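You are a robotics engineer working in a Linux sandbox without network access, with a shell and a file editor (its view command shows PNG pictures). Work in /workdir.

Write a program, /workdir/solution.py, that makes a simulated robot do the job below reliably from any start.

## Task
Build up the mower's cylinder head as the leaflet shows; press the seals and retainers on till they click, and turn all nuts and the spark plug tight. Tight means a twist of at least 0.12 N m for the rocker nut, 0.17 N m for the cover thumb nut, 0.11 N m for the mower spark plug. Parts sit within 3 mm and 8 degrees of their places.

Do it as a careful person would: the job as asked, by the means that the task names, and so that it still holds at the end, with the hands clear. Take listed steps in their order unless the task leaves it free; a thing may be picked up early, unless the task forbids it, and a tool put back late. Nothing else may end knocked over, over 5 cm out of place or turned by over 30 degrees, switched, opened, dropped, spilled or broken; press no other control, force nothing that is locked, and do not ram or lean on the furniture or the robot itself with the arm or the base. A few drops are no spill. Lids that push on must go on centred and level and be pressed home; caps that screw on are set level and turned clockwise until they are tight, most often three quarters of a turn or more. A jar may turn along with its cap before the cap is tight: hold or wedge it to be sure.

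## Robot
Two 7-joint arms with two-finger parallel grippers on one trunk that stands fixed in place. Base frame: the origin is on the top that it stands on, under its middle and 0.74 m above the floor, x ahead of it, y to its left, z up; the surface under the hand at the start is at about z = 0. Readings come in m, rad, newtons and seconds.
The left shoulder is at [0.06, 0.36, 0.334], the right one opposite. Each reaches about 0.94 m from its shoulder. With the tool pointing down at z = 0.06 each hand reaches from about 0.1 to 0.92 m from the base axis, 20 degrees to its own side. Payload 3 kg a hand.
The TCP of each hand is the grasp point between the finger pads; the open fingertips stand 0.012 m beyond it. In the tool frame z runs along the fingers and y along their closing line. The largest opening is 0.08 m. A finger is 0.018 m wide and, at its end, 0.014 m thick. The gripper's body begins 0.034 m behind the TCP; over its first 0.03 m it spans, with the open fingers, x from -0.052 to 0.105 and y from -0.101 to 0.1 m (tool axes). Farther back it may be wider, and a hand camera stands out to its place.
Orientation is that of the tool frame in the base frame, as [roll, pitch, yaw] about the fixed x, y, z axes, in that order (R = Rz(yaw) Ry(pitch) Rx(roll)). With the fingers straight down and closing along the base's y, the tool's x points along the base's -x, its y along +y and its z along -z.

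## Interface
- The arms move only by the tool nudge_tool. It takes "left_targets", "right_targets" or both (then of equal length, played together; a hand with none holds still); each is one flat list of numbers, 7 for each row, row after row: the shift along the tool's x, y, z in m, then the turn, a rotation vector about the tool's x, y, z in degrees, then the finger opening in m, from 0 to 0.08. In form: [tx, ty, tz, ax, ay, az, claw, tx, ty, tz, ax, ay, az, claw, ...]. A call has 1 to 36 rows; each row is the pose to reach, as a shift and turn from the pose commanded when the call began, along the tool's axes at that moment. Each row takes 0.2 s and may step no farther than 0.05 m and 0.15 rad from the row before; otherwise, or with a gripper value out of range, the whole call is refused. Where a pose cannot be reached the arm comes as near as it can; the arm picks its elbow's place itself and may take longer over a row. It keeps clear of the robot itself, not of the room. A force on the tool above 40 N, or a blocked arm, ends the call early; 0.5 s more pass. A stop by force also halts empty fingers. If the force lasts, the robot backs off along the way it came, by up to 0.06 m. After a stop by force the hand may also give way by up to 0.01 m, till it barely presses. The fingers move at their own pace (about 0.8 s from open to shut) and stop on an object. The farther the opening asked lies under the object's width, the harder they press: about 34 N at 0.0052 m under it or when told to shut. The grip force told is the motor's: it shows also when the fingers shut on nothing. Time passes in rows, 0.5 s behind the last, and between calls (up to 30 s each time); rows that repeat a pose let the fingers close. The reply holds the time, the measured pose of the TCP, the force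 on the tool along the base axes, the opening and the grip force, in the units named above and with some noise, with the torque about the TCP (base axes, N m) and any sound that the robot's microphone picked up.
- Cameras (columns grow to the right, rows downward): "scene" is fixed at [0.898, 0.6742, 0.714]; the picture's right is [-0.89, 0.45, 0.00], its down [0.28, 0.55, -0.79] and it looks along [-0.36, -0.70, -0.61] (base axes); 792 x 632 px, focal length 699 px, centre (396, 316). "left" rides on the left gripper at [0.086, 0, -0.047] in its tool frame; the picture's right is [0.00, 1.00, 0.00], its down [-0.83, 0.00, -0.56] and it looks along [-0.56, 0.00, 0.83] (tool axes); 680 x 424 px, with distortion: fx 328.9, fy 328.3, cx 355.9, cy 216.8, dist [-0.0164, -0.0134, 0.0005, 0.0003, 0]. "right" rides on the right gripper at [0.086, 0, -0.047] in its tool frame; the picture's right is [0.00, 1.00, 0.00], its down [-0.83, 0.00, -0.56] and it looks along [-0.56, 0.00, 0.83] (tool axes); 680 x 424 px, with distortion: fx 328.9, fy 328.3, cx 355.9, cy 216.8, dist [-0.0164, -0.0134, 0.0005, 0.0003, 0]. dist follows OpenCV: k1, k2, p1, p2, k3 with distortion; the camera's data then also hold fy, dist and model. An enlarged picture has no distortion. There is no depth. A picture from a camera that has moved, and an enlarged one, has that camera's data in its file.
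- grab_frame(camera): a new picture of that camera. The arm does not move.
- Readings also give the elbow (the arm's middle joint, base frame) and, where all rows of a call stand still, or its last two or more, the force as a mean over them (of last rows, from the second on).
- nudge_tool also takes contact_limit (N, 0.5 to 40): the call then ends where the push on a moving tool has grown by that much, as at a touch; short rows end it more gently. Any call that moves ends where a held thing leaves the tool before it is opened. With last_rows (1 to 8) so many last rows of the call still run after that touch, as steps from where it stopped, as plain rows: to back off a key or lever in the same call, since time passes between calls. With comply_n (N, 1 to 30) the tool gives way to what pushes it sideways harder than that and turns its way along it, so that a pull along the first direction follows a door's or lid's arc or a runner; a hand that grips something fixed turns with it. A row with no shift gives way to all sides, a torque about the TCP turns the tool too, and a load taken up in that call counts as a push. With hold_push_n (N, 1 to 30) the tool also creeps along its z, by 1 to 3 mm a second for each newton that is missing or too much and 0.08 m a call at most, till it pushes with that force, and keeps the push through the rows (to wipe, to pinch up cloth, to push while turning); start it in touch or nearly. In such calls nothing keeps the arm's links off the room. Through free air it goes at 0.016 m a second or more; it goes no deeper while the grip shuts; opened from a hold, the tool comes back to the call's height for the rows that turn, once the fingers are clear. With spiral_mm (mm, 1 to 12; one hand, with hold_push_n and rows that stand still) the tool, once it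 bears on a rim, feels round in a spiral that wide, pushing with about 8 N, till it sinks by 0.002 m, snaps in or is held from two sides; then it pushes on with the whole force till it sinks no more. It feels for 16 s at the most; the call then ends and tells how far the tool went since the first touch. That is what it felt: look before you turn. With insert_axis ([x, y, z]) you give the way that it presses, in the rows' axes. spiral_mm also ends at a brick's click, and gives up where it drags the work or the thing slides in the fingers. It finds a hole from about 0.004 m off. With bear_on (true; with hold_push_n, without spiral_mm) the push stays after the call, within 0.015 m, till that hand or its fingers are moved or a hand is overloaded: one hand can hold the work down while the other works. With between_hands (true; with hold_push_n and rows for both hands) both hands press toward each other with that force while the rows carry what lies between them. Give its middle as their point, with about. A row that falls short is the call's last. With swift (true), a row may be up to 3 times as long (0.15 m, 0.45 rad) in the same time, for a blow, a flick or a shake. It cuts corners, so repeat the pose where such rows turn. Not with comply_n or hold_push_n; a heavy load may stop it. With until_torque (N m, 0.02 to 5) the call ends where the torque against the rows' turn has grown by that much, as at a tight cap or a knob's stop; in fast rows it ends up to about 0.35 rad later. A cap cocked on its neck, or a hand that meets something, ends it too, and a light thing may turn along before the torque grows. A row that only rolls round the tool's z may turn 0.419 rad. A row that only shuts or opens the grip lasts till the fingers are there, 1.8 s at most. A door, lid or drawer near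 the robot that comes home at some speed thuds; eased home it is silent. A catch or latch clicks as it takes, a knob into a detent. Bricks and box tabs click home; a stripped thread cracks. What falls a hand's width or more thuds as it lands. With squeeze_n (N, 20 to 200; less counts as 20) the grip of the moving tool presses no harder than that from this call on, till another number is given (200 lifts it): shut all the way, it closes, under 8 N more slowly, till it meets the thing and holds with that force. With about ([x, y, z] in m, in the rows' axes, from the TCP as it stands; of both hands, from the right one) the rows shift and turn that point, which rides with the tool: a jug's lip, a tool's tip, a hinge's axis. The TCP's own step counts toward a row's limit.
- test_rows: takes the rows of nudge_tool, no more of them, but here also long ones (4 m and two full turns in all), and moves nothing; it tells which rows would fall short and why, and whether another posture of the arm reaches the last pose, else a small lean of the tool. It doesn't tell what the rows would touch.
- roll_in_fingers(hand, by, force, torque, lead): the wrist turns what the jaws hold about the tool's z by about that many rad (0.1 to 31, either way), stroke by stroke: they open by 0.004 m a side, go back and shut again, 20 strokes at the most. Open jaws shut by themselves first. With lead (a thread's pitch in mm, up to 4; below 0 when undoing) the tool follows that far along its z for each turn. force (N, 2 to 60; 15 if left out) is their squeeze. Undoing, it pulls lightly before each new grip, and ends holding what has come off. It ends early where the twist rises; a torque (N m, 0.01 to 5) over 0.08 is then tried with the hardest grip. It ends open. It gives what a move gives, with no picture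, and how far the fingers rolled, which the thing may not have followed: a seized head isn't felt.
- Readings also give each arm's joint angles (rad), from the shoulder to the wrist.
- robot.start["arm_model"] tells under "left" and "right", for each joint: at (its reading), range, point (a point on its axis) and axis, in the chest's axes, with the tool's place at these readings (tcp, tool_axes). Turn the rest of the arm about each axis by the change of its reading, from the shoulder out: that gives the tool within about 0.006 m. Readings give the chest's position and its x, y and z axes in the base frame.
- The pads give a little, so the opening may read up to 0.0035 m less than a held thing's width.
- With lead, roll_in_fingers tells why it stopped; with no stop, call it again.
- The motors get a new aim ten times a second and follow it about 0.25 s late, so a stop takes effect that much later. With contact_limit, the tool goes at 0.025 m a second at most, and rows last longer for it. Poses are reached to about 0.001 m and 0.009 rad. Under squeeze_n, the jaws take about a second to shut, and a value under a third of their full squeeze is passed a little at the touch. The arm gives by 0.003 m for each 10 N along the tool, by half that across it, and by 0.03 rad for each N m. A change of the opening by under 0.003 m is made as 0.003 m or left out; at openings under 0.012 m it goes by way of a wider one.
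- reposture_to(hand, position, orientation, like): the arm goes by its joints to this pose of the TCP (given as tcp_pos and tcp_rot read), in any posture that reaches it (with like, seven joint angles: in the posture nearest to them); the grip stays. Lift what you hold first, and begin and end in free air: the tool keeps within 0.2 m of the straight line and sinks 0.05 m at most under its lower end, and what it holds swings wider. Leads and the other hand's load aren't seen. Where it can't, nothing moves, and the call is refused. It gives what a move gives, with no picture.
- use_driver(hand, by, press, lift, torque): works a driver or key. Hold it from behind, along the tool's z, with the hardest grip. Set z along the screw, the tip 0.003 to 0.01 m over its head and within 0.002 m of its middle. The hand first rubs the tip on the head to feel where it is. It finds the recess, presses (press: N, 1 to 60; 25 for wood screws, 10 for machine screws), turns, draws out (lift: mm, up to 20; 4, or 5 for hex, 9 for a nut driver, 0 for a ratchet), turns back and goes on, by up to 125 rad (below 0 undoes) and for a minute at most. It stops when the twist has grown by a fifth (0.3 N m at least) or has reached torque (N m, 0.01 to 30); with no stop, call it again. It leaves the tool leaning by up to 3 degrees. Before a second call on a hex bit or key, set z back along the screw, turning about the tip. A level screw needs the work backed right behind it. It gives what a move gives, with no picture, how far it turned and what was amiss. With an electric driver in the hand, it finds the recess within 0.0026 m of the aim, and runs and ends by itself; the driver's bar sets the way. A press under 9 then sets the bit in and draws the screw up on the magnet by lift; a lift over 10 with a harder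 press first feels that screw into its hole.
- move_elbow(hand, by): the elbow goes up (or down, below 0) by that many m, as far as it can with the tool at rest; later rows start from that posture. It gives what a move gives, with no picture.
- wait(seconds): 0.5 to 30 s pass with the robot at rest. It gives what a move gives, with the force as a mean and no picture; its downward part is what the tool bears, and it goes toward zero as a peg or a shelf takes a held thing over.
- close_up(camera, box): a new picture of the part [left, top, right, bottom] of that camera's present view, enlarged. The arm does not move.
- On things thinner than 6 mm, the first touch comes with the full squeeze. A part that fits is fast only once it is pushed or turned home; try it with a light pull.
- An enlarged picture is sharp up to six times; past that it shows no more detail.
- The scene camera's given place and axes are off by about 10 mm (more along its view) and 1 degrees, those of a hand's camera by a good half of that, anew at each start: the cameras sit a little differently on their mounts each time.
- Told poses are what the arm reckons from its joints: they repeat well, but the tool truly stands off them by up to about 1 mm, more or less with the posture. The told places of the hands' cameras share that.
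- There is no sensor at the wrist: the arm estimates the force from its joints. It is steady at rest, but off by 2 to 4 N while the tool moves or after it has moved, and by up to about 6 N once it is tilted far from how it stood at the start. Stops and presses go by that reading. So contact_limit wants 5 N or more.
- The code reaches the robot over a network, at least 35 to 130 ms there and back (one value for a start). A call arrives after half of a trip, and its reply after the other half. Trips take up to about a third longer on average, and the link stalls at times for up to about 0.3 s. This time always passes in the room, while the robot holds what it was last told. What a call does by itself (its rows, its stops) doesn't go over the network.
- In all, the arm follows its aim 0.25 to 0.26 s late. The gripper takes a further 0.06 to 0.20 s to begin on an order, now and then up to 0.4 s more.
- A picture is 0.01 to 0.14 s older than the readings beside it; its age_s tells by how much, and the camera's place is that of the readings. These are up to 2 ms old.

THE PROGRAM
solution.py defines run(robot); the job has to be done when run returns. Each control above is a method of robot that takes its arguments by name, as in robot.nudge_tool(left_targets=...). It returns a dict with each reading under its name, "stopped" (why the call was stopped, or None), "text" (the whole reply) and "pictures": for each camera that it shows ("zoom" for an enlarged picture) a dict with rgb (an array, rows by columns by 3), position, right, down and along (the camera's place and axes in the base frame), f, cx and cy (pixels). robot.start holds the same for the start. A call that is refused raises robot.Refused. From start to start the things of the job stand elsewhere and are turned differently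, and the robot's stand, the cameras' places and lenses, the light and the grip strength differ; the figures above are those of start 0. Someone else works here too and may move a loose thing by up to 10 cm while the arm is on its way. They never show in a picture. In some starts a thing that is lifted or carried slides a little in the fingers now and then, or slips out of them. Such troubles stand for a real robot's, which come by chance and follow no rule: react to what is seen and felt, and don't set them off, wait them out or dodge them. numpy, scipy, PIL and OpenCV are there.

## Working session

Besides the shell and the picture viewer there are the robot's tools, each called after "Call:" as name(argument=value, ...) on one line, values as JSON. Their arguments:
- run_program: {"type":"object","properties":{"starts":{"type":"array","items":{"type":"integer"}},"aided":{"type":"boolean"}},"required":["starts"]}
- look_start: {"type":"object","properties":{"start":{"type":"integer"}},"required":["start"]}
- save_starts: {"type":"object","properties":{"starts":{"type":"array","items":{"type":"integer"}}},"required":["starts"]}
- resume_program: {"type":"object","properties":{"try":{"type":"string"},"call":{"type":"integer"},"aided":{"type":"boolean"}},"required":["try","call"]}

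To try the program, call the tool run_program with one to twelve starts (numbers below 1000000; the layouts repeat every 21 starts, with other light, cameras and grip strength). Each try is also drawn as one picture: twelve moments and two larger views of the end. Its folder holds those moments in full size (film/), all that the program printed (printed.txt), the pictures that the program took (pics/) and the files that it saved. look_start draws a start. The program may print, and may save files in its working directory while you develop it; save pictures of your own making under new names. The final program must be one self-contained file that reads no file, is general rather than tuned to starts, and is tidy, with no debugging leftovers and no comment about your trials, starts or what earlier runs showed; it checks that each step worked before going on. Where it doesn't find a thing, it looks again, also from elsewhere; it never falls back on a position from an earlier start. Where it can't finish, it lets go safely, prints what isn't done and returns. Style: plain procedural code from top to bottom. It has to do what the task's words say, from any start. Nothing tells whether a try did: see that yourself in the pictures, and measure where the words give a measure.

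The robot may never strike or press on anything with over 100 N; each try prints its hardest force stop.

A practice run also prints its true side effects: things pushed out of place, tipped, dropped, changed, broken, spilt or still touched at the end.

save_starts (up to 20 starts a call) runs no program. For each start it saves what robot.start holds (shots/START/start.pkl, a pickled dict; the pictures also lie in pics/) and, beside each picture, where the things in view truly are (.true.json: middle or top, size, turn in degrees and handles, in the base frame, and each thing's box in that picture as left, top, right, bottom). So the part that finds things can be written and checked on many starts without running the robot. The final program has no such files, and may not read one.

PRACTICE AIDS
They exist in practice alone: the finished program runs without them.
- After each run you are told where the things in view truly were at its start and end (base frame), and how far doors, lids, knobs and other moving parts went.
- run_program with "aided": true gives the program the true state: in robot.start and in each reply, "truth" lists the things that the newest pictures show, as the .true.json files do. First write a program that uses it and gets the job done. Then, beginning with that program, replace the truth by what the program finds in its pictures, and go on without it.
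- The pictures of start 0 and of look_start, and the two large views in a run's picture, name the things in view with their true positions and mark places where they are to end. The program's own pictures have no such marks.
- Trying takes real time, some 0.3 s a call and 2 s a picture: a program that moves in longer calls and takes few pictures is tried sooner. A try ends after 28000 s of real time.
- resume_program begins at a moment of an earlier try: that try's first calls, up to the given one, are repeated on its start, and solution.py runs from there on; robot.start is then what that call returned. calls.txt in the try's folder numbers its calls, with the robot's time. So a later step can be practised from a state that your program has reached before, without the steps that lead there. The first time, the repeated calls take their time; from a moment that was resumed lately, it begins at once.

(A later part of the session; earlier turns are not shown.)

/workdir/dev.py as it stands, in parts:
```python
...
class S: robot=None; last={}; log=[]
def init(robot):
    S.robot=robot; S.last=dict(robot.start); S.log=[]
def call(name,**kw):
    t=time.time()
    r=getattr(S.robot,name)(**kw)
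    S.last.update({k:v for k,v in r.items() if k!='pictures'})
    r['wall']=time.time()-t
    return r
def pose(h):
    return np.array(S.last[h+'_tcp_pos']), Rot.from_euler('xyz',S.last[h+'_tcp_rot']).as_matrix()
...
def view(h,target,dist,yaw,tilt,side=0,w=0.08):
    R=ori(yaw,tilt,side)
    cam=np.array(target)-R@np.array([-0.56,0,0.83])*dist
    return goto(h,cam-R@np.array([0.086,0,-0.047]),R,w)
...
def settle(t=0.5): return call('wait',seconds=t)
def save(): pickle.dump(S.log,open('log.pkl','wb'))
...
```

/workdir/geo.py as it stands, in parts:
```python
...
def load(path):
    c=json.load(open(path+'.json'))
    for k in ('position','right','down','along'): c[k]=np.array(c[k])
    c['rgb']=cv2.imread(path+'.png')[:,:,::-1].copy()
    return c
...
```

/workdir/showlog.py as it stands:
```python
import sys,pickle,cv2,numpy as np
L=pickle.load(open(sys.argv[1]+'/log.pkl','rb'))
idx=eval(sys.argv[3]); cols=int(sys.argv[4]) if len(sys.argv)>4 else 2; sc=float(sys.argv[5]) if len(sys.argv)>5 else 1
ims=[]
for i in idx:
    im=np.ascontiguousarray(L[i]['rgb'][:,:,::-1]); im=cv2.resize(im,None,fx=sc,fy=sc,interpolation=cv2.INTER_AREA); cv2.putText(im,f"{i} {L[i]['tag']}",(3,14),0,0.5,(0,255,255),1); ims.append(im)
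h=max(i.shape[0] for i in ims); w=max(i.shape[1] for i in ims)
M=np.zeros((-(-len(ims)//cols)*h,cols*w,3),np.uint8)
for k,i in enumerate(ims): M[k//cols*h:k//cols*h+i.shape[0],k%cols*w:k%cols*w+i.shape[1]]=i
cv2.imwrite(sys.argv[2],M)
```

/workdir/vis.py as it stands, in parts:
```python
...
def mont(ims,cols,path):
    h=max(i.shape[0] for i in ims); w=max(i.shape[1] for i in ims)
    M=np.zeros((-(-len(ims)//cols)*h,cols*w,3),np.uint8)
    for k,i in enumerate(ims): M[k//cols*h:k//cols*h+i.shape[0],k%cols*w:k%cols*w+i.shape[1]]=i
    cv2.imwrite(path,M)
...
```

Call:
resume_program(try="011_start0", call=287, aided=true)

```text
start 0: the program ran to its end; ended at 707 s after 179 calls; force stops 1, the hardest at 40 N; side effects: head pivot1 is still touched; picture: runs/014_start0/film.png
truly, at the start (base frame, m): valve spring middle [0.571, 0.022, 0.015], turned 83.0 degrees; pushrod middle [0.403, 0.285, 0.055], turned 108.0 degrees; rocker arm middle [0.619, 0.23, 0.01], turned 62.0 degrees; valve spring middle [0.453, 0.072, 0.015], turned 70.0 degrees; pushrod middle [0.39, 0.324, 0.055], turned 108.0 degrees; rocker arm middle [0.621, 0.295, 0.01], turned 77.0 degrees; guide plate middle [0.642, -0.02, 0.01], turned 99.0 degrees; cork gasket middle [0.311, -0.337, 0.018], turned 101.0 degrees; rocker cover middle [0.598, -0.407, 0.049], turned 104.0 degrees; stem seal middle [0.66, 0.133, 0.006], turned 95.0 degrees; spring retainer middle [0.377, 0.154, 0.005], turned 66.0 degrees; rocker nut middle [0.365, 0.206, 0.008], turned 77.0 degrees; cover thumb nut middle [0.66, -0.236, 0.016], turned 109.0 degrees; stem seal middle [0.671, 0.066, 0.006], turned 78.0 degrees; spring retainer middle [0.515, 0.083, 0.005], turned 119.0 degrees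; rocker nut middle [0.482, 0.183, 0.008], turned 67.0 degrees
truly, at the end (base frame, m): valve spring middle [0.386, -0.034, 0.1], turned 83.0 degrees; pushrod middle [0.439, -0.086, 0.082], turned 121.0 degrees; rocker arm middle [0.413, -0.086, 0.133], turned 88.0 degrees; valve spring middle [0.386, -0.086, 0.1], turned 160.0 degrees; pushrod middle [0.438, -0.034, 0.082], turned 121.0 degrees; rocker arm middle [0.621, 0.295, 0.01], turned 77.0 degrees; guide plate middle [0.427, -0.06, 0.095], turned 90.0 degrees; cork gasket middle [0.311, -0.337, 0.018], turned 101.0 degrees; rocker cover middle [0.598, -0.407, 0.049], turned 104.0 degrees; spring retainer middle [0.385, -0.086, 0.118], turned 144.0 degrees; rocker nut middle [0.365, 0.206, 0.008], turned 77.0 degrees; cover thumb nut middle [0.66, -0.236, 0.016], turned 109.0 degrees; stem seal middle [0.385, -0.086, 0.097], turned 75.0 degrees; spring retainer middle [0.385, -0.034, 0.118], turned -144.0 degrees; rocker nut middle [0.415, -0.086, 0.146], turned 108.0 degrees; cover thumb nut middle [0.584, -0.139, 0.016], turned 64.0 degrees
39)] wall 3.3
fwd 683.5 [416.8 -85.4 157.9] yaw -152.6 q7 -1.515 F [-2.5, -1.4, -0.5] M [0.3, -0.42, 0.23] w 0.0168   ([0.48, 0.23], [], [(88.0, 0.124), (107.0, 0.139)]) wall 1.9
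fwd 685.1 [416.9 -85.7 157.7] yaw -160.6 q7 -1.642 F [-2.9, -1.9, -2.0] M [0.17, -0.4, 0.32] w 0.0171   ([0.37, 0.32], [], [(88.0, 0.124), (107.0, 0.139)]) wall 1.7
fwd 686.9 [417.  -86.  157.7] yaw -168.8 q7 -1.772 F [-2.4, -0.9, -0.2] M [0.24, -0.36, -0.02] w 0.0171   ([0.13, -0.02], [], [(88.0, 0.124), (107.0, 0.139)]) wall 2.0
fwd 688.5 [416.7 -86.2 157.7] yaw -176.9 q7 -1.899 F [-2.1, -0.6, 0.5] M [0.16, -0.25, 0.07] w 0.0164   ([-0.03, 0.07], [], [(88.0, 0.124), (107.0, 0.139)]) wall 1.9
fwd 690.1 [416.9 -86.3 157.8] yaw 175.5 q7 -2.019 F [-2.6, -1.2, 0.0] M [0.23, -0.21, 0.34] w 0.0164   ([0.06, 0.34], [], [(88.0, 0.124), (107.0, 0.139)]) wall 2.0
rev 691.9 [417.  -86.1 157.8] yaw -177.5 q7 -1.909 F [-0.7, 1.7, 1.2] M [0.19, -0.18, -0.11] w 0.0164   ([-0.07, -0.11], [], [(88.0, 0.124), (107.0, 0.139)]) wall 2.1
rev 693.5 [417.1 -85.8 157.8] yaw -169.4 q7 -1.782 F [-0.8, 0.7, 0.4] M [0.24, -0.15, -0.15] w 0.0168   ([-0.17, -0.15], [], [(88.0, 0.124), (108.0, 0.139)]) wall 1.9
rev 695.2 [417.  -85.4 157.9] yaw -161.1 q7 -1.651 F [-1.8, -0.8, 0.0] M [0.22, -0.31, 0.12] w 0.0171   ([0.07, 0.12], [], [(88.0, 0.124), (108.0, 0.139)]) wall 2.0
rev 696.8 [416.6 -85.3 157.8] yaw -153.1 q7 -1.522 F [-1.3, -0.6, 1.4] M [0.34, -0.35, 0.18] w 0.0168   ([0.11, 0.18], [], [(88.0, 0.124), (108.0, 0.139)]) wall 1.9
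rev 698.5 [416.3 -85.4 157.7] yaw -145.3 q7 -1.398 F [-4.3, 1.6, 0.7] M [0.16, -0.21, 0.06] w 0.0164   ([0.22, 0.06], [], [(88.0, 0.124), (108.0, 0.139)]) wall 2.0
rev 700.1 [416.5 -85.  157.7] yaw -137.7 q7 -1.272 F [-3.5, 4.1, -0.3] M [0.06, -0.23, -0.05] w 0.0164   ([-0.16, -0.05], [], [(88.0, 0.124), (108.0, 0.139)]) wall 2.0
rev 701.8 [416.1 -85.  157.6] yaw -129.5 q7 -1.143 F [-3.5, 2.7, -2.2] M [0.26, -0.23, 0.07] w 0.0171   ([0.01, 0.07], [], [(88.0, 0.124), (108.0, 0.139)]) wall 1.7
rev 703.5 [415.8 -85.1 157.6] yaw -121.1 q7 -1.002 F [-4.4, 0.7, -0.6] M [0.23, -0.29, 0.03] w 0.0171   ([0.01, 0.03], [], [(88.0, 0.124), (108.0, 0.139)]) wall 1.9
rev 705.1 [415.7 -84.9 157.8] yaw -112.6 q7 -0.867 F [-7.8, 3.3, -1.4] M [0.14, -0.57, 0.13] w 0.0164   ([-0.01, 0.13], [], [(88.0, 0.124), (108.0, 0.139)]) wall 1.7
rev 706.8 [415.3 -85.8 157.8] yaw -105.4 q7 -0.749 F [-5.4, 3.1, -0.9] M [0.1, -0.32, -0.05] w 0.0164   ([0.02, -0.05], [], [(88.0, 0.124), (108.0, 0.139)]) wall 1.8
```

```bash
cd /workdir; cat runs/014_start0/printed.txt | sed -E 's/ q7 [-0-9.]+//; s/wall.*//; s/M \[[^]]*\]//' | cut -c1-200 | head -90
```

```text
shut 608.3 [415.9 -85.5 157.4] yaw 30.1 F [-3.5, 1.6, -1.5]  w 0.0164   [(89.0, 0.124), (168.0, 0.139)] 
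fwd 609.9 [415.1 -86.1 157.4] yaw 22.6 F [-2.5, 0.2, -0.7]  w 0.0164   ([0.17, 0.29], [], [(89.0, 0.124), (168.0, 0.139)]) 
fwd 611.6 [415.3 -86.1 157.4] yaw 14.5 F [-1.2, -0.2, -0.5]  w 0.0164   ([0.31, 0.4], [], [(88.0, 0.124), (165.0, 0.139)]) 
fwd 613.2 [415.4 -86.1 157.4] yaw 6.6 F [-2.3, 0.2, 0.5]  w 0.0171   ([0.27, 0.17], [], [(88.0, 0.124), (165.0, 0.139)]) 
fwd 614.9 [415.3 -86.2 157.4] yaw -1.7 F [-3.4, 0.3, 0.7]  w 0.0171   ([0.25, 0.22], [], [(88.0, 0.124), (165.0, 0.139)]) 
fwd 616.5 [415.3 -86.2 157.4] yaw -9.8 F [-2.1, -0.1, 0.3]  w 0.0164   ([0.05, -0.03], [], [(88.0, 0.124), (165.0, 0.139)]) 
fwd 618.2 [415.4 -86.3 157.4] yaw -17.3 F [-1.3, -1.1, -0.3]  w 0.0164   ([0.31, 0.35], [], [(88.0, 0.124), (165.0, 0.139)]) 
fwd 619.8 [415.5 -86.4 157.4] yaw -25.2 F [-1.3, -0.6, -1.2]  w 0.0168   ([0.36, 0.19], [], [(88.0, 0.124), (164.0, 0.139)]) 
rev 621.5 [415.6 -86.3 157.4] yaw -17.8 F [-1.9, -0.8, -1.7]  w 0.0164   ([0.13, 0.0], [], [(88.0, 0.124), (164.0, 0.139)]) 
rev 623.1 [415.7 -86.3 157.4] yaw -10.2 F [-1.6, 0.2, -1.2]  w 0.0164   ([-0.05, 0.1], [], [(88.0, 0.124), (167.0, 0.139)]) 
rev 624.8 [415.7 -86.2 157.4] yaw -2.1 F [-3.1, 0.5, 0.0]  w 0.0164   ([0.01, -0.08], [], [(88.0, 0.124), (175.0, 0.139)]) 
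rev 626.5 [415.7 -86.1 157.4] yaw 6.3 F [-2.6, -0.3, 0.4]  w 0.0164   ([0.12, -0.1], [], [(89.0, 0.124), (-177.0, 0.139)]) 
rev 628.2 [415.7 -85.9 157.4] yaw 14.3 F [-3.1, 1.0, 0.6]  w 0.0164   ([0.13, 0.14], [], [(89.0, 0.124), (-169.0, 0.139)]) 
rev 629.8 [415.6 -85.8 157.4] yaw 22.2 F [-1.6, 0.1, 0.0]  w 0.0164   ([0.18, 0.03], [], [(89.0, 0.124), (-161.0, 0.139)]) 
rev 631.5 [415.5 -85.7 157.5] yaw 30.4 F [-2.4, -0.4, 0.7]  w 0.0164   ([0.18, 0.13], [], [(89.0, 0.124), (-152.0, 0.139)]) 
rev 633.3 [415.5 -85.7 157.5] yaw 38.2 F [-1.1, -0.4, -0.3]  w 0.0164   ([0.19, 0.06], [], [(89.0, 0.124), (-145.0, 0.139)]) 
fwd 634.9 [415.6 -85.7 157.5] yaw 30.4 F [-1.8, -1.7, -1.1]  w 0.0164   ([0.1, 0.09], [], [(89.0, 0.124), (-152.0, 0.139)]) 
fwd 636.5 [415.6 -85.8 157.4] yaw 22.4 F [-2.5, -0.6, -0.3]  w 0.0164   ([0.14, 0.07], [], [(89.0, 0.124), (-160.0, 0.139)]) 
fwd 638.2 [415.7 -85.9 157.4] yaw 14.3 F [-2.0, 0.4, 0.6]  w 0.0164   ([0.02, 0.26], [], [(89.0, 0.124), (-168.0, 0.139)]) 
fwd 639.8 [415.7 -86.  157.4] yaw 6.6 F [-1.1, -2.6, -0.1]  w 0.0164   ([0.02, 0.23], [], [(89.0, 0.124), (-175.0, 0.139)]) 
fwd 641.5 [415.7 -86.2 157.4] yaw -1.4 F [-1.1, 0.0, -0.7]  w 0.0164   ([0.17, 0.2], [], [(88.0, 0.124), (179.0, 0.139)]) 
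fwd 643.1 [415.7 -86.3 157.4] yaw -9.5 F [-1.9, -1.4, -0.8]  w 0.0164   ([0.32, 0.19], [], [(88.0, 0.124), (172.0, 0.139)]) 
fwd 644.8 [415.7 -86.4 157.4] yaw -17.3 F [-1.8, -0.7, 0.8]  w 0.0164   ([0.2, 0.33], [], [(88.0, 0.124), (167.0, 0.139)]) 
fwd 646.4 [415.8 -86.5 157.1] yaw -25.4 F [-2.0, -0.9, -0.1]  w 0.0168   ([0.38, 0.22], [], [(88.0, 0.124), (165.0, 0.139)]) 
fwd 648.1 [415.8 -86.6 157.1] yaw -33.7 F [-1.2, -0.2, -0.4]  w 0.0171   ([0.18, 0.25], [], [(88.0, 0.124), (165.0, 0.139)]) 
fwd 649.9 [415.7 -86.7 157.1] yaw -41.7 F [-3.4, -3.0, -0.3]  w 0.0168   ([0.15, 0.13], [], [(88.0, 0.124), (165.0, 0.139)]) 
open 651.4 [416.1 -85.8 157.3] yaw -41.7 F [-2.9, -0.6, -0.4]  w 0.0297   [(88.0, 0.124), (165.0, 0.139)] 
shut 654.6 [415.7 -86.6 154.2] yaw -25.1 F [-2.4, 0.6, 1.1]  w 0.0168   [(88.0, 0.124), (165.0, 0.139)] 
low 656.3 [415.6 -86.8 154.3] yaw -34.9 F [-4.5, -0.8, 0.3]  w 0.0171   ([0.28, 0.24], [], [(88.0, 0.124), (164.0, 0.139)]) 
low 657.9 [415.8 -86.8 154.5] yaw -45.0 F [-3.3, -1.1, 0.9]  w 0.0168   ([0.28, 0.17], [], [(88.0, 0.124), (164.0, 0.139)]) 
low 659.5 [415.7 -86.9 154.5] yaw -54.7 F [-2.6, -0.6, 0.2]  w 0.0164   ([0.24, 0.34], [], [(88.0, 0.124), (164.0, 0.139)]) 
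low 661.2 [415.4 -86.7 154.5] yaw -64.6 F [-3.4, -1.3, 0.1]  w 0.0168   ([0.24, 0.5], [], [(87.0, 0.123), (155.0, 0.139)]) 
low 662.8 [415.3 -86.6 154.6] yaw -74.5 F [-2.1, 0.2, -0.6]  w 0.0164   ([0.42, 0.29], [], [(88.0, 0.123), (144.0, 0.139)]) 
low 664.7 [415.2 -86.5 154.7] yaw -84.8 F [-5.2, 2.7, 3.4]  w 0.0164   ([0.28, 0.19], [], [(88.0, 0.124), (134.0, 0.139)]) 
low 666.3 [415.2 -86.4 154.7] yaw -94.6 F [-4.8, 3.2, 2.4]  w 0.0164   ([0.16, 0.26], [], [(88.0, 0.124), (124.0, 0.139)]) 
low 668.0 [415.1 -86.4 154.7] yaw -104.6 F [-6.5, 3.9, 4.0]  w 0.0164   ([0.25, 0.18], [], [(88.0, 0.124), (114.0, 0.139)]) 
low 669.6 [415.3 -86.1 154.7] yaw -114.6 F [-5.3, 2.1, 2.7]  w 0.0164   ([0.27, 0.39], [], [(88.0, 0.123), (107.0, 0.139)]) 
low 671.3 [415.7 -85.1 154.9] yaw -124.7 F [-4.9, 4.9, 2.7]  w 0.0171   ([0.33, 0.18], [], [(88.0, 0.123), (107.0, 0.139)]) 
low 673.2 [415.7 -85.4 154.5] yaw -134.5 F [-2.2, 0.1, -0.9]  w 0.0171   ([0.01, 0.03], [], [(88.0, 0.124), (107.0, 0.139)]) 
low 674.9 [416.  -85.5 154.6] yaw -144.4 F [-2.1, -0.8, -0.2]  w 0.0164   ([0.1, 0.26], [], [(88.0, 0.124), (107.0, 0.139)]) 
open 676.6 [416.  -85.5 154.6] yaw -144.4 F [-2.2, -0.7, -0.1]  w 0.0297   [(88.0, 0.124), (107.0, 0.139)] 
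shut 681.8 [416.4 -85.4 157.9] yaw -144.8 F [-4.7, 2.5, 1.7]  w 0.0164   [(88.0, 0.124), (107.0, 0.139)] 
fwd 683.5 [416.8 -85.4 157.9] yaw -152.6 F [-2.5, -1.4, -0.5]  w 0.0168   ([0.48, 0.23], [], [(88.0, 0.124), (107.0, 0.139)]) 
fwd 685.1 [416.9 -85.7 157.7] yaw -160.6 F [-2.9, -1.9, -2.0]  w 0.0171   ([0.37, 0.32], [], [(88.0, 0.124), (107.0, 0.139)]) 
fwd 686.9 [417.  -86.  157.7] yaw -168.8 F [-2.4, -0.9, -0.2]  w 0.0171   ([0.13, -0.02], [], [(88.0, 0.124), (107.0, 0.139)]) 
fwd 688.5 [416.7 -86.2 157.7] yaw -176.9 F [-2.1, -0.6, 0.5]  w 0.0164   ([-0.03, 0.07], [], [(88.0, 0.124), (107.0, 0.139)]) 
fwd 690.1 [416.9 -86.3 157.8] yaw 175.5 F [-2.6, -1.2, 0.0]  w 0.0164   ([0.06, 0.34], [], [(88.0, 0.124), (107.0, 0.139)]) 
rev 691.9 [417.  -86.1 157.8] yaw -177.5 F [-0.7, 1.7, 1.2]  w 0.0164   ([-0.07, -0.11], [], [(88.0, 0.124), (107.0, 0.139)]) 
rev 693.5 [417.1 -85.8 157.8] yaw -169.4 F [-0.8, 0.7, 0.4]  w 0.0168   ([-0.17, -0.15], [], [(88.0, 0.124), (108.0, 0.139)]) 
rev 695.2 [417.  -85.4 157.9] yaw -161.1 F [-1.8, -0.8, 0.0]  w 0.0171   ([0.07, 0.12], [], [(88.0, 0.124), (108.0, 0.139)]) 
rev 696.8 [416.6 -85.3 157.8] yaw -153.1 F [-1.3, -0.6, 1.4]  w 0.0168   ([0.11, 0.18], [], [(88.0, 0.124), (108.0, 0.139)]) 
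rev 698.5 [416.3 -85.4 157.7] yaw -145.3 F [-4.3, 1.6, 0.7]  w 0.0164   ([0.22, 0.06], [], [(88.0, 0.124), (108.0, 0.139)]) 
rev 700.1 [416.5 -85.  157.7] yaw -137.7 F [-3.5, 4.1, -0.3]  w 0.0164   ([-0.16, -0.05], [], [(88.0, 0.124), (108.0, 0.139)]) 
rev 701.8 [416.1 -85.  157.6] yaw -129.5 F [-3.5, 2.7, -2.2]  w 0.0171   ([0.01, 0.07], [], [(88.0, 0.124), (108.0, 0.139)]) 
rev 703.5 [415.8 -85.1 157.6] yaw -121.1 F [-4.4, 0.7, -0.6]  w 0.0171   ([0.01, 0.03], [], [(88.0, 0.124), (108.0, 0.139)]) 
rev 705.1 [415.7 -84.9 157.8] yaw -112.6 F [-7.8, 3.3, -1.4]  w 0.0164   ([-0.01, 0.13], [], [(88.0, 0.124), (108.0, 0.139)]) 
rev 706.8 [415.3 -85.8 157.8] yaw -105.4 F [-5.4, 3.1, -0.9]  w 0.0164   ([0.02, -0.05], [], [(88.0, 0.124), (108.0, 0.139)]) 
```

```bash
cd /workdir; python3 showlog.py runs/004_start0 pics/a.png "[44,45,46,37,38,39,40,41,48,49,20,22]" 3 0.75
```

```text
(no output)
```

View /workdir/pics/a.png

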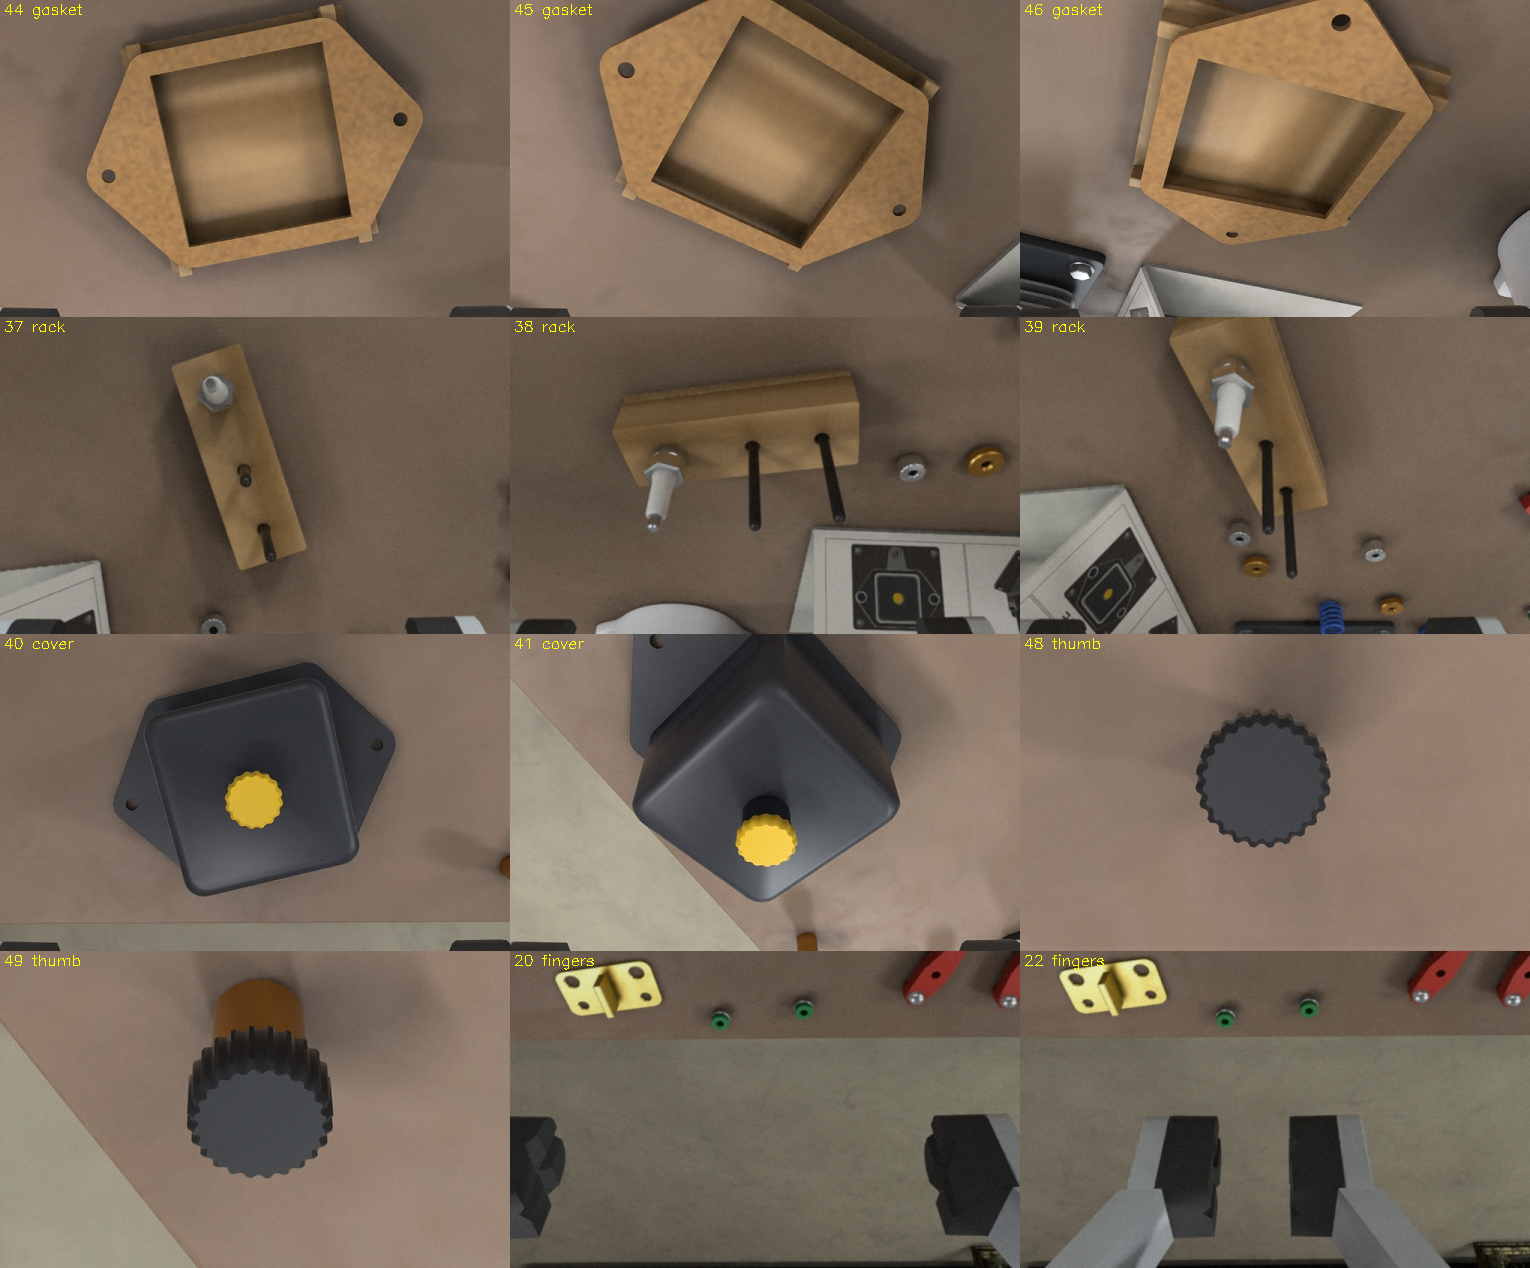

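```bash
cd /workdir; cat > solution.py <<'E'
import sys; sys.path.insert(0,'/workdir')
from dev import *
def run(robot):
    init(robot); t0=time.time()
    def shot(h,b,tag):
        r=call('grab_frame',camera=h) if b is None else call('close_up',camera=h,box=b)
        p=dict(r['pictures'][h if b is None else 'zoom']); p['tcp'],p['R']=pose(h); p['tag']=tag; p['hand']=h; p['truth']=r.get('truth'); S.log.append(p)
    view('right',[.46,-.27,0],.52,0,34); view('left',[.46,.27,0],.52,0,34); settle()
    for h in ('left','right'):
        shot(h,None,'full')
        for x in (0,310):
            for y in (0,193): shot(h,[x,y,x+370,y+231],'tile')
    print(S.last['left_joint angles'],S.last['right_joint angles'])
    view('left',[.48,.02,0],.46,0,34); settle(); shot('left',None,'mid'); shot('left',[170,60,510,272],'midzoom')
    print(t0,time.time())
    save()
E
```

```text
(no output)
```

Call:
run_program(starts=[0,1,2,3,4,5], aided=true)

```text
start 0: the program ran to its end; ended at 9 s after 17 calls; force stops 0; side effects: none; picture: runs/015_start0/film.png
truly, at the start (base frame, m): valve spring middle [0.571, 0.022, 0.015], turned 83.0 degrees; pushrod middle [0.403, 0.285, 0.055], turned 108.0 degrees; rocker arm middle [0.619, 0.23, 0.01], turned 62.0 degrees; valve spring middle [0.453, 0.072, 0.015], turned 70.0 degrees; pushrod middle [0.39, 0.324, 0.055], turned 108.0 degrees; rocker arm middle [0.621, 0.295, 0.01], turned 77.0 degrees; guide plate middle [0.642, -0.02, 0.01], turned 99.0 degrees; cork gasket middle [0.311, -0.337, 0.018], turned 101.0 degrees; rocker cover middle [0.598, -0.407, 0.049], turned 104.0 degrees; stem seal middle [0.66, 0.133, 0.006], turned 95.0 degrees; spring retainer middle [0.377, 0.154, 0.005],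 turned 66.0 degrees; rocker nut middle [0.365, 0.206, 0.008], turned 77.0 degrees; cover thumb nut middle [0.66, -0.236, 0.016], turned 109.0 degrees; stem seal middle [0.671, 0.066, 0.006], turned 78.0 degrees; spring retainer middle [0.515, 0.083, 0.005], turned 119.0 degrees; rocker nut middle [0.482, 0.183, 0.008], turned 67.0 degrees
truly, at the end (base frame, m): valve spring middle [0.571, 0.022, 0.015], turned 83.0 degrees; pushrod middle [0.403, 0.285, 0.055], turned 108.0 degrees; rocker arm middle [0.619, 0.23, 0.01], turned 62.0 degrees; valve spring middle [0.453, 0.072, 0.015], turned 70.0 degrees; pushrod middle [0.39, 0.324, 0.055], turned 108.0 degrees; rocker arm middle [0.621, 0.295, 0.01], turned 77.0 degrees; guide plate middle [0.642, -0.02, 0.01], turned 99.0 degrees; cork gasket middle [0.311, -0.337, 0.018], turned 101.0 degrees; rocker cover middle [0.598, -0.407, 0.049], turned 104.0 degrees; stem seal middle [0.66, 0.133, 0.006], turned 95.0 degrees; spring retainer middle [0.377, 0.154, 0.005], turned 66.0 degrees; rocker nut middle [0.365, 0.206, 0.008], turned 77.0 degrees; cover thumb nut middle [0.66, -0.236, 0.016], turned 109.0 degrees; stem seal middle [0.671, 0.066, 0.006], turned 78.0 degrees; spring retainer middle [0.515, 0.083, 0.005], turned 119.0 degrees; rocker nut middle [0.482, 0.183, 0.008], turned 67.0 degrees
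[0.194, 0.061, -0.04, 1.698, 0.093, 1.969, 0.162] [0.038, 0.063, 0.12, 1.696, 0.086, 1.97, 0.168]
1798224058.7758524 1798224078.29113

start 1: the program ran to its end; ended at 9 s after 17 calls; force stops 0; side effects: none; picture: runs/015_start1/film.png
truly, at the start (base frame, m): valve spring middle [0.592, 0.129, 0.015], turned 84.0 degrees; pushrod middle [0.393, 0.287, 0.055], turned 100.0 degrees; rocker arm middle [0.628, 0.331, 0.01], turned 61.0 degrees; valve spring middle [0.549, 0.298, 0.015], turned 97.0 degrees; pushrod middle [0.385, 0.329, 0.055], turned 100.0 degrees; rocker arm middle [0.519, 0.447, 0.01], turned 104.0 degrees; guide plate middle [0.628, 0.051, 0.01], turned 56.0 degrees; cork gasket middle [0.408, -0.306, 0.018], turned 96.0 degrees; rocker cover middle [0.567, -0.257, 0.049], turned 89.0 degrees; stem seal middle [0.649, 0.149, 0.006], turned 62.0 degrees; spring retainer middle [0.528, 0.183, 0.005], turned 114.0 degrees; rocker nut middle [0.408, 0.226, 0.008], turned 74.0 degrees; cover thumb nut middle [0.62, -0.108, 0.016], turned 93.0 degrees; stem seal middle [0.661, 0.223, 0.006], turned 124.0 degrees; spring retainer middle [0.494, 0.245, 0.005], turned 56.0 degrees; rocker nut middle [0.468, 0.292, 0.008], turned 117.0 degrees
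truly, at the end (base frame, m): valve spring middle [0.592, 0.129, 0.015], turned 84.0 degrees; pushrod middle [0.393, 0.287, 0.055], turned 100.0 degrees; rocker arm middle [0.628, 0.331, 0.01], turned 61.0 degrees; valve spring middle [0.549, 0.298, 0.015], turned 97.0 degrees; pushrod middle [0.385, 0.329, 0.055], turned 100.0 degrees; rocker arm middle [0.519, 0.447, 0.01], turned 104.0 degrees; guide plate middle [0.628, 0.051, 0.01], turned 56.0 degrees; cork gasket middle [0.408, -0.306, 0.018], turned 96.0 degrees; rocker cover middle [0.567, -0.257, 0.049], turned 89.0 degrees; stem seal middle [0.649, 0.149, 0.006], turned 62.0 degrees; spring retainer middle [0.528, 0.183, 0.005], turned 114.0 degrees; rocker nut middle [0.408, 0.226, 0.008], turned 74.0 degrees; cover thumb nut middle [0.62, -0.108, 0.016], turned 93.0 degrees; stem seal middle [0.661, 0.223, 0.006], turned 124.0 degrees; spring retainer middle [0.494, 0.245, 0.005], turned 56.0 degrees; rocker nut middle [0.468, 0.292, 0.008], turned 117.0 degrees
[0.098, 0.061, 0.061, 1.695, 0.089, 1.969, 0.169] [0.096, 0.063, 0.061, 1.695, 0.093, 1.97, 0.173]
1798224032.2210674 1798224052.3480027

start 2: the program ran to its end; ended at 8 s after 17 calls; force stops 0; side effects: none; picture: runs/015_start2/film.png
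truly, at the start (base frame, m): valve spring middle [0.556, 0.104, 0.015], turned 85.0 degrees; pushrod middle [0.232, 0.25, 0.055], turned 65.0 degrees; rocker arm middle [0.642, 0.314, 0.01], turned 90.0 degrees; valve spring middle [0.45, 0.162, 0.015], turned 82.0 degrees; pushrod middle [0.25, 0.289, 0.055], turned 65.0 degrees; rocker arm middle [0.548, 0.332, 0.01], turned 80.0 degrees; guide plate middle [0.639, 0.048, 0.01], turned 111.0 degrees; cork gasket middle [0.422, -0.308, 0.018], turned 100.0 degrees; rocker cover middle [0.597, -0.269, 0.049], turned 104.0 degrees; stem seal middle [0.641, 0.181, 0.006], turned 99.0 degrees; spring retainer middle [0.496, 0.154, 0.005], turned 126.0 degrees; rocker nut middle [0.342, 0.274, 0.008], turned 108.0 degrees; cover thumb nut middle [0.618, -0.03, 0.016], turned 109.0 degrees; stem seal middle [0.546, 0.182, 0.006], turned 92.0 degrees; spring retainer middle [0.535, 0.274, 0.005], turned 67.0 degrees; rocker nut middle [0.514, 0.378, 0.008], turned 51.0 degrees
truly, at the end (base frame, m): valve spring middle [0.556, 0.104, 0.015], turned 85.0 degrees; pushrod middle [0.232, 0.25, 0.055], turned 65.0 degrees; rocker arm middle [0.642, 0.314, 0.01], turned 90.0 degrees; valve spring middle [0.45, 0.162, 0.015], turned 82.0 degrees; pushrod middle [0.25, 0.289, 0.055], turned 65.0 degrees; rocker arm middle [0.548, 0.332, 0.01], turned 80.0 degrees; guide plate middle [0.639, 0.048, 0.01], turned 111.0 degrees; cork gasket middle [0.422, -0.308, 0.018], turned 100.0 degrees; rocker cover middle [0.597, -0.269, 0.049], turned 104.0 degrees; stem seal middle [0.641, 0.181, 0.006], turned 99.0 degrees; spring retainer middle [0.496, 0.154, 0.005], turned 126.0 degrees; rocker nut middle [0.342, 0.274,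 0.008], turned 108.0 degrees; cover thumb nut middle [0.618, -0.03, 0.016], turned 109.0 degrees; stem seal middle [0.546, 0.182, 0.006], turned 92.0 degrees; spring retainer middle [0.535, 0.274, 0.005], turned 67.0 degrees; rocker nut middle [0.514, 0.378, 0.008], turned 51.0 degrees
[0.091, 0.063, 0.065, 1.695, 0.091, 1.969, 0.162] [0.141, 0.063, 0.01, 1.695, 0.096, 1.97, 0.168]
1798224032.5847056 1798224052.3128977

start 3: the program ran to its end; ended at 8 s after 17 calls; force stops 0; side effects: none; picture: runs/015_start3/film.png
truly, at the start (base frame, m): valve spring middle [0.454, 0.292, 0.015], turned 81.0 degrees; pushrod middle [0.364, 0.28, 0.055], turned 81.0 degrees; rocker arm middle [0.566, 0.309, 0.01], turned 105.0 degrees; valve spring middle [0.582, 0.257, 0.015], turned 104.0 degrees; pushrod middle [0.371, 0.321, 0.055], turned 81.0 degrees; rocker arm middle [0.457, 0.456, 0.01], turned 115.0 degrees; guide plate middle [0.575, 0.051, 0.01], turned 114.0 degrees; cork gasket middle [0.41, -0.27, 0.018], turned 90.0 degrees; rocker cover middle [0.585, -0.26, 0.049], turned 115.0 degrees; stem seal middle [0.563, 0.123, 0.006], turned 118.0 degrees; spring retainer middle [0.638, 0.146, 0.005], turned 72.0 degrees; rocker nut middle [0.449, 0.234, 0.008], turned 91.0 degrees; cover thumb nut middle [0.548, -0.067, 0.016], turned 62.0 degrees; stem seal middle [0.496, 0.156, 0.006], turned 57.0 degrees; spring retainer middle [0.519, 0.213, 0.005], turned 61.0 degrees; rocker nut middle [0.516, 0.378, 0.008], turned 87.0 degrees
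truly, at the end (base frame, m): valve spring middle [0.454, 0.292, 0.015], turned 81.0 degrees; pushrod middle [0.364, 0.28, 0.055], turned 81.0 degrees; rocker arm middle [0.566, 0.309, 0.01], turned 105.0 degrees; valve spring middle [0.582, 0.257, 0.015], turned 104.0 degrees; pushrod middle [0.371, 0.321, 0.055], turned 81.0 degrees; rocker arm middle [0.457, 0.456, 0.01], turned 115.0 degrees; guide plate middle [0.575, 0.051, 0.01], turned 114.0 degrees; cork gasket middle [0.41, -0.27, 0.018], turned 90.0 degrees; rocker cover middle [0.585, -0.26, 0.049], turned 115.0 degrees; stem seal middle [0.563, 0.123, 0.006], turned 118.0 degrees; spring retainer middle [0.638, 0.146, 0.005], turned 72.0 degrees; rocker nut middle [0.449, 0.234, 0.008], turned 91.0 degrees; cover thumb nut middle [0.548, -0.067, 0.016], turned 62.0 degrees; stem seal middle [0.496, 0.156, 0.006], turned 57.0 degrees; spring retainer middle [0.519, 0.213, 0.005], turned 61.0 degrees; rocker nut middle [0.516, 0.378, 0.008], turned 87.0 degrees
[0.113, 0.065, 0.042, 1.693, 0.089, 1.972, 0.169] [0.178, 0.059, -0.026, 1.698, 0.096, 1.969, 0.161]
1798224061.5004902 1798224080.986382

start 4: the program ran to its end; ended at 9 s after 17 calls; force stops 0; side effects: none; picture: runs/015_start4/film.png
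truly, at the start (base frame, m): valve spring middle [0.463, 0.083, 0.015], turned 90.0 degrees; pushrod middle [0.354, 0.126, 0.055], turned 71.0 degrees; rocker arm middle [0.592, 0.222, 0.01], turned 57.0 degrees; valve spring middle [0.572, 0.064, 0.015], turned 102.0 degrees; pushrod middle [0.368, 0.166, 0.055], turned 71.0 degrees; rocker arm middle [0.54, 0.289, 0.01], turned 112.0 degrees; guide plate middle [0.64, 0.022, 0.01], turned 105.0 degrees; cork gasket middle [0.405, -0.333, 0.018], turned 57.0 degrees; rocker cover middle [0.623, -0.34, 0.049], turned 89.0 degrees; stem seal middle [0.639, 0.102, 0.006], turned 97.0 degrees; spring retainer middle [0.527, 0.094, 0.005], turned 79.0 degrees; rocker nut middle [0.489, 0.2, 0.008], turned 127.0 degrees; cover thumb nut middle [0.576, -0.161, 0.016], turned 111.0 degrees; stem seal middle [0.529, 0.198, 0.006], turned 96.0 degrees; spring retainer middle [0.461, 0.155, 0.005], turned 63.0 degrees; rocker nut middle [0.445, 0.266, 0.008], turned 61.0 degrees
truly, at the end (base frame, m): valve spring middle [0.463, 0.083, 0.015], turned 90.0 degrees; pushrod middle [0.354, 0.126, 0.055], turned 71.0 degrees; rocker arm middle [0.592, 0.222, 0.01], turned 57.0 degrees; valve spring middle [0.572, 0.064, 0.015], turned 102.0 degrees; pushrod middle [0.368, 0.166, 0.055], turned 71.0 degrees; rocker arm middle [0.54, 0.289, 0.01], turned 112.0 degrees; guide plate middle [0.64, 0.022, 0.01], turned 105.0 degrees; cork gasket middle [0.405, -0.333, 0.018], turned 57.0 degrees; rocker cover middle [0.623, -0.34, 0.049], turned 89.0 degrees; stem seal middle [0.639, 0.102, 0.006], turned 97.0 degrees; spring retainer middle [0.527, 0.094, 0.005], turned 79.0 degrees; rocker nut middle [0.489, 0.2, 0.008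], turned 127.0 degrees; cover thumb nut middle [0.576, -0.161, 0.016], turned 111.0 degrees; stem seal middle [0.529, 0.198, 0.006], turned 96.0 degrees; spring retainer middle [0.461, 0.155, 0.005], turned 63.0 degrees; rocker nut middle [0.445, 0.266, 0.008], turned 61.0 degrees
[0.187, 0.059, -0.033, 1.698, 0.094, 1.969, 0.164] [0.084, 0.059, 0.072, 1.702, 0.091, 1.963, 0.166]
1798224032.2021732 1798224052.7197373

start 5: the program ran to its end; ended at 9 s after 17 calls; force stops 0; side effects: none; picture: runs/015_start5/film.png
truly, at the start (base frame, m): valve spring middle [0.623, 0.067, 0.015], turned 84.0 degrees; pushrod middle [0.308, 0.287, 0.055], turned 111.0 degrees; rocker arm middle [0.537, 0.326, 0.01], turned 83.0 degrees; valve spring middle [0.557, 0.249, 0.015], turned 98.0 degrees; pushrod middle [0.293, 0.326, 0.055], turned 111.0 degrees; rocker arm middle [0.602, 0.37, 0.01], turned 94.0 degrees; guide plate middle [0.597, -0.024, 0.01], turned 78.0 degrees; cork gasket middle [0.407, -0.235, 0.018], turned 77.0 degrees; rocker cover middle [0.584, -0.302, 0.049], turned 78.0 degrees; stem seal middle [0.489, 0.148, 0.006], turned 61.0 degrees; spring retainer middle [0.601, 0.119, 0.005], turned 122.0 degrees; rocker nut middle [0.498, 0.246, 0.008], turned 69.0 degrees; cover thumb nut middle [0.62, -0.136, 0.016], turned 105.0 degrees; stem seal middle [0.618, 0.224, 0.006], turned 80.0 degrees; spring retainer middle [0.563, 0.192, 0.005], turned 97.0 degrees; rocker nut middle [0.479, 0.428, 0.008], turned 105.0 degrees
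truly, at the end (base frame, m): valve spring middle [0.623, 0.067, 0.015], turned 84.0 degrees; pushrod middle [0.308, 0.287, 0.055], turned 111.0 degrees; rocker arm middle [0.537, 0.326, 0.01], turned 83.0 degrees; valve spring middle [0.557, 0.249, 0.015], turned 98.0 degrees; pushrod middle [0.293, 0.326, 0.055], turned 111.0 degrees; rocker arm middle [0.602, 0.37, 0.01], turned 94.0 degrees; guide plate middle [0.597, -0.024, 0.01], turned 78.0 degrees; cork gasket middle [0.407, -0.235, 0.018], turned 77.0 degrees; rocker cover middle [0.584, -0.302, 0.049], turned 78.0 degrees; stem seal middle [0.489, 0.148, 0.006], turned 61.0 degrees; spring retainer middle [0.601, 0.119, 0.005], turned 122.0 degrees; rocker nut middle [0.498, 0.246, 0.008], turned 69.0 degrees; cover thumb nut middle [0.62, -0.136, 0.016], turned 105.0 degrees; stem seal middle [0.618, 0.224, 0.006], turned 80.0 degrees; spring retainer middle [0.563, 0.192, 0.005], turned 97.0 degrees; rocker nut middle [0.479, 0.428, 0.008], turned 105.0 degrees
[0.126, 0.061, 0.03, 1.696, 0.091, 1.969, 0.162] [0.073, 0.063, 0.082, 1.695, 0.089, 1.972, 0.166]
1798224032.8418043 1798224054.4709618
```

```bash
cd /workdir; ls runs; tail -qn2 runs/01[5-9]*/printed.txt runs/02*/printed.txt
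```

```text
002_start0
003_start0
004_start0
005_start0
006_start0
007_start0
008_start0
009_start0
010_start0
011_start0
012_start0
013_start0
014_start0
015_start0
015_start1
015_start2
015_start3
015_start4
015_start5
[0.194, 0.061, -0.04, 1.698, 0.093, 1.969, 0.162] [0.038, 0.063, 0.12, 1.696, 0.086, 1.97, 0.168]
1798224058.7758524 1798224078.29113
[0.098, 0.061, 0.061, 1.695, 0.089, 1.969, 0.169] [0.096, 0.063, 0.061, 1.695, 0.093, 1.97, 0.173]
1798224032.2210674 1798224052.3480027
[0.091, 0.063, 0.065, 1.695, 0.091, 1.969, 0.162] [0.141, 0.063, 0.01, 1.695, 0.096, 1.97, 0.168]
1798224032.5847056 1798224052.3128977
[0.113, 0.065, 0.042, 1.693, 0.089, 1.972, 0.169] [0.178, 0.059, -0.026, 1.698, 0.096, 1.969, 0.161]
1798224061.5004902 1798224080.986382
[0.187, 0.059, -0.033, 1.698, 0.094, 1.969, 0.164] [0.084, 0.059, 0.072, 1.702, 0.091, 1.963, 0.166]
1798224032.2021732 1798224052.7197373
[0.126, 0.061, 0.03, 1.696, 0.091, 1.969, 0.162] [0.073, 0.063, 0.082, 1.695, 0.089, 1.972, 0.166]
1798224032.8418043 1798224054.4709618tail: cannot open 'runs/02*/printed.txt' for reading: No such file or directory
```

```bash
cd /workdir; python3 - <<'E'
import pickle,cv2,numpy as np
from vis import mont
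ims=[]
for s in (1,2,3,4):
    L=pickle.load(open(f'runs/015_start{s}/log.pkl','rb'))
    for i in (5,10,0): ims.append(cv2.resize(L[i]['rgb'][:,:,::-1],None,fx=.8,fy=.8,interpolation=cv2.INTER_AREA))
print(L[1]['rgb'].shape, L[1].keys())
mont(ims,3,'pics/a.png')
E
```

```text
(423, 680, 3) dict_keys(['position', 'right', 'down', 'along', 'f', 'cx', 'cy', 'age_s', 'rgb', 'tcp', 'R', 'tag', 'hand', 'truth'])
```

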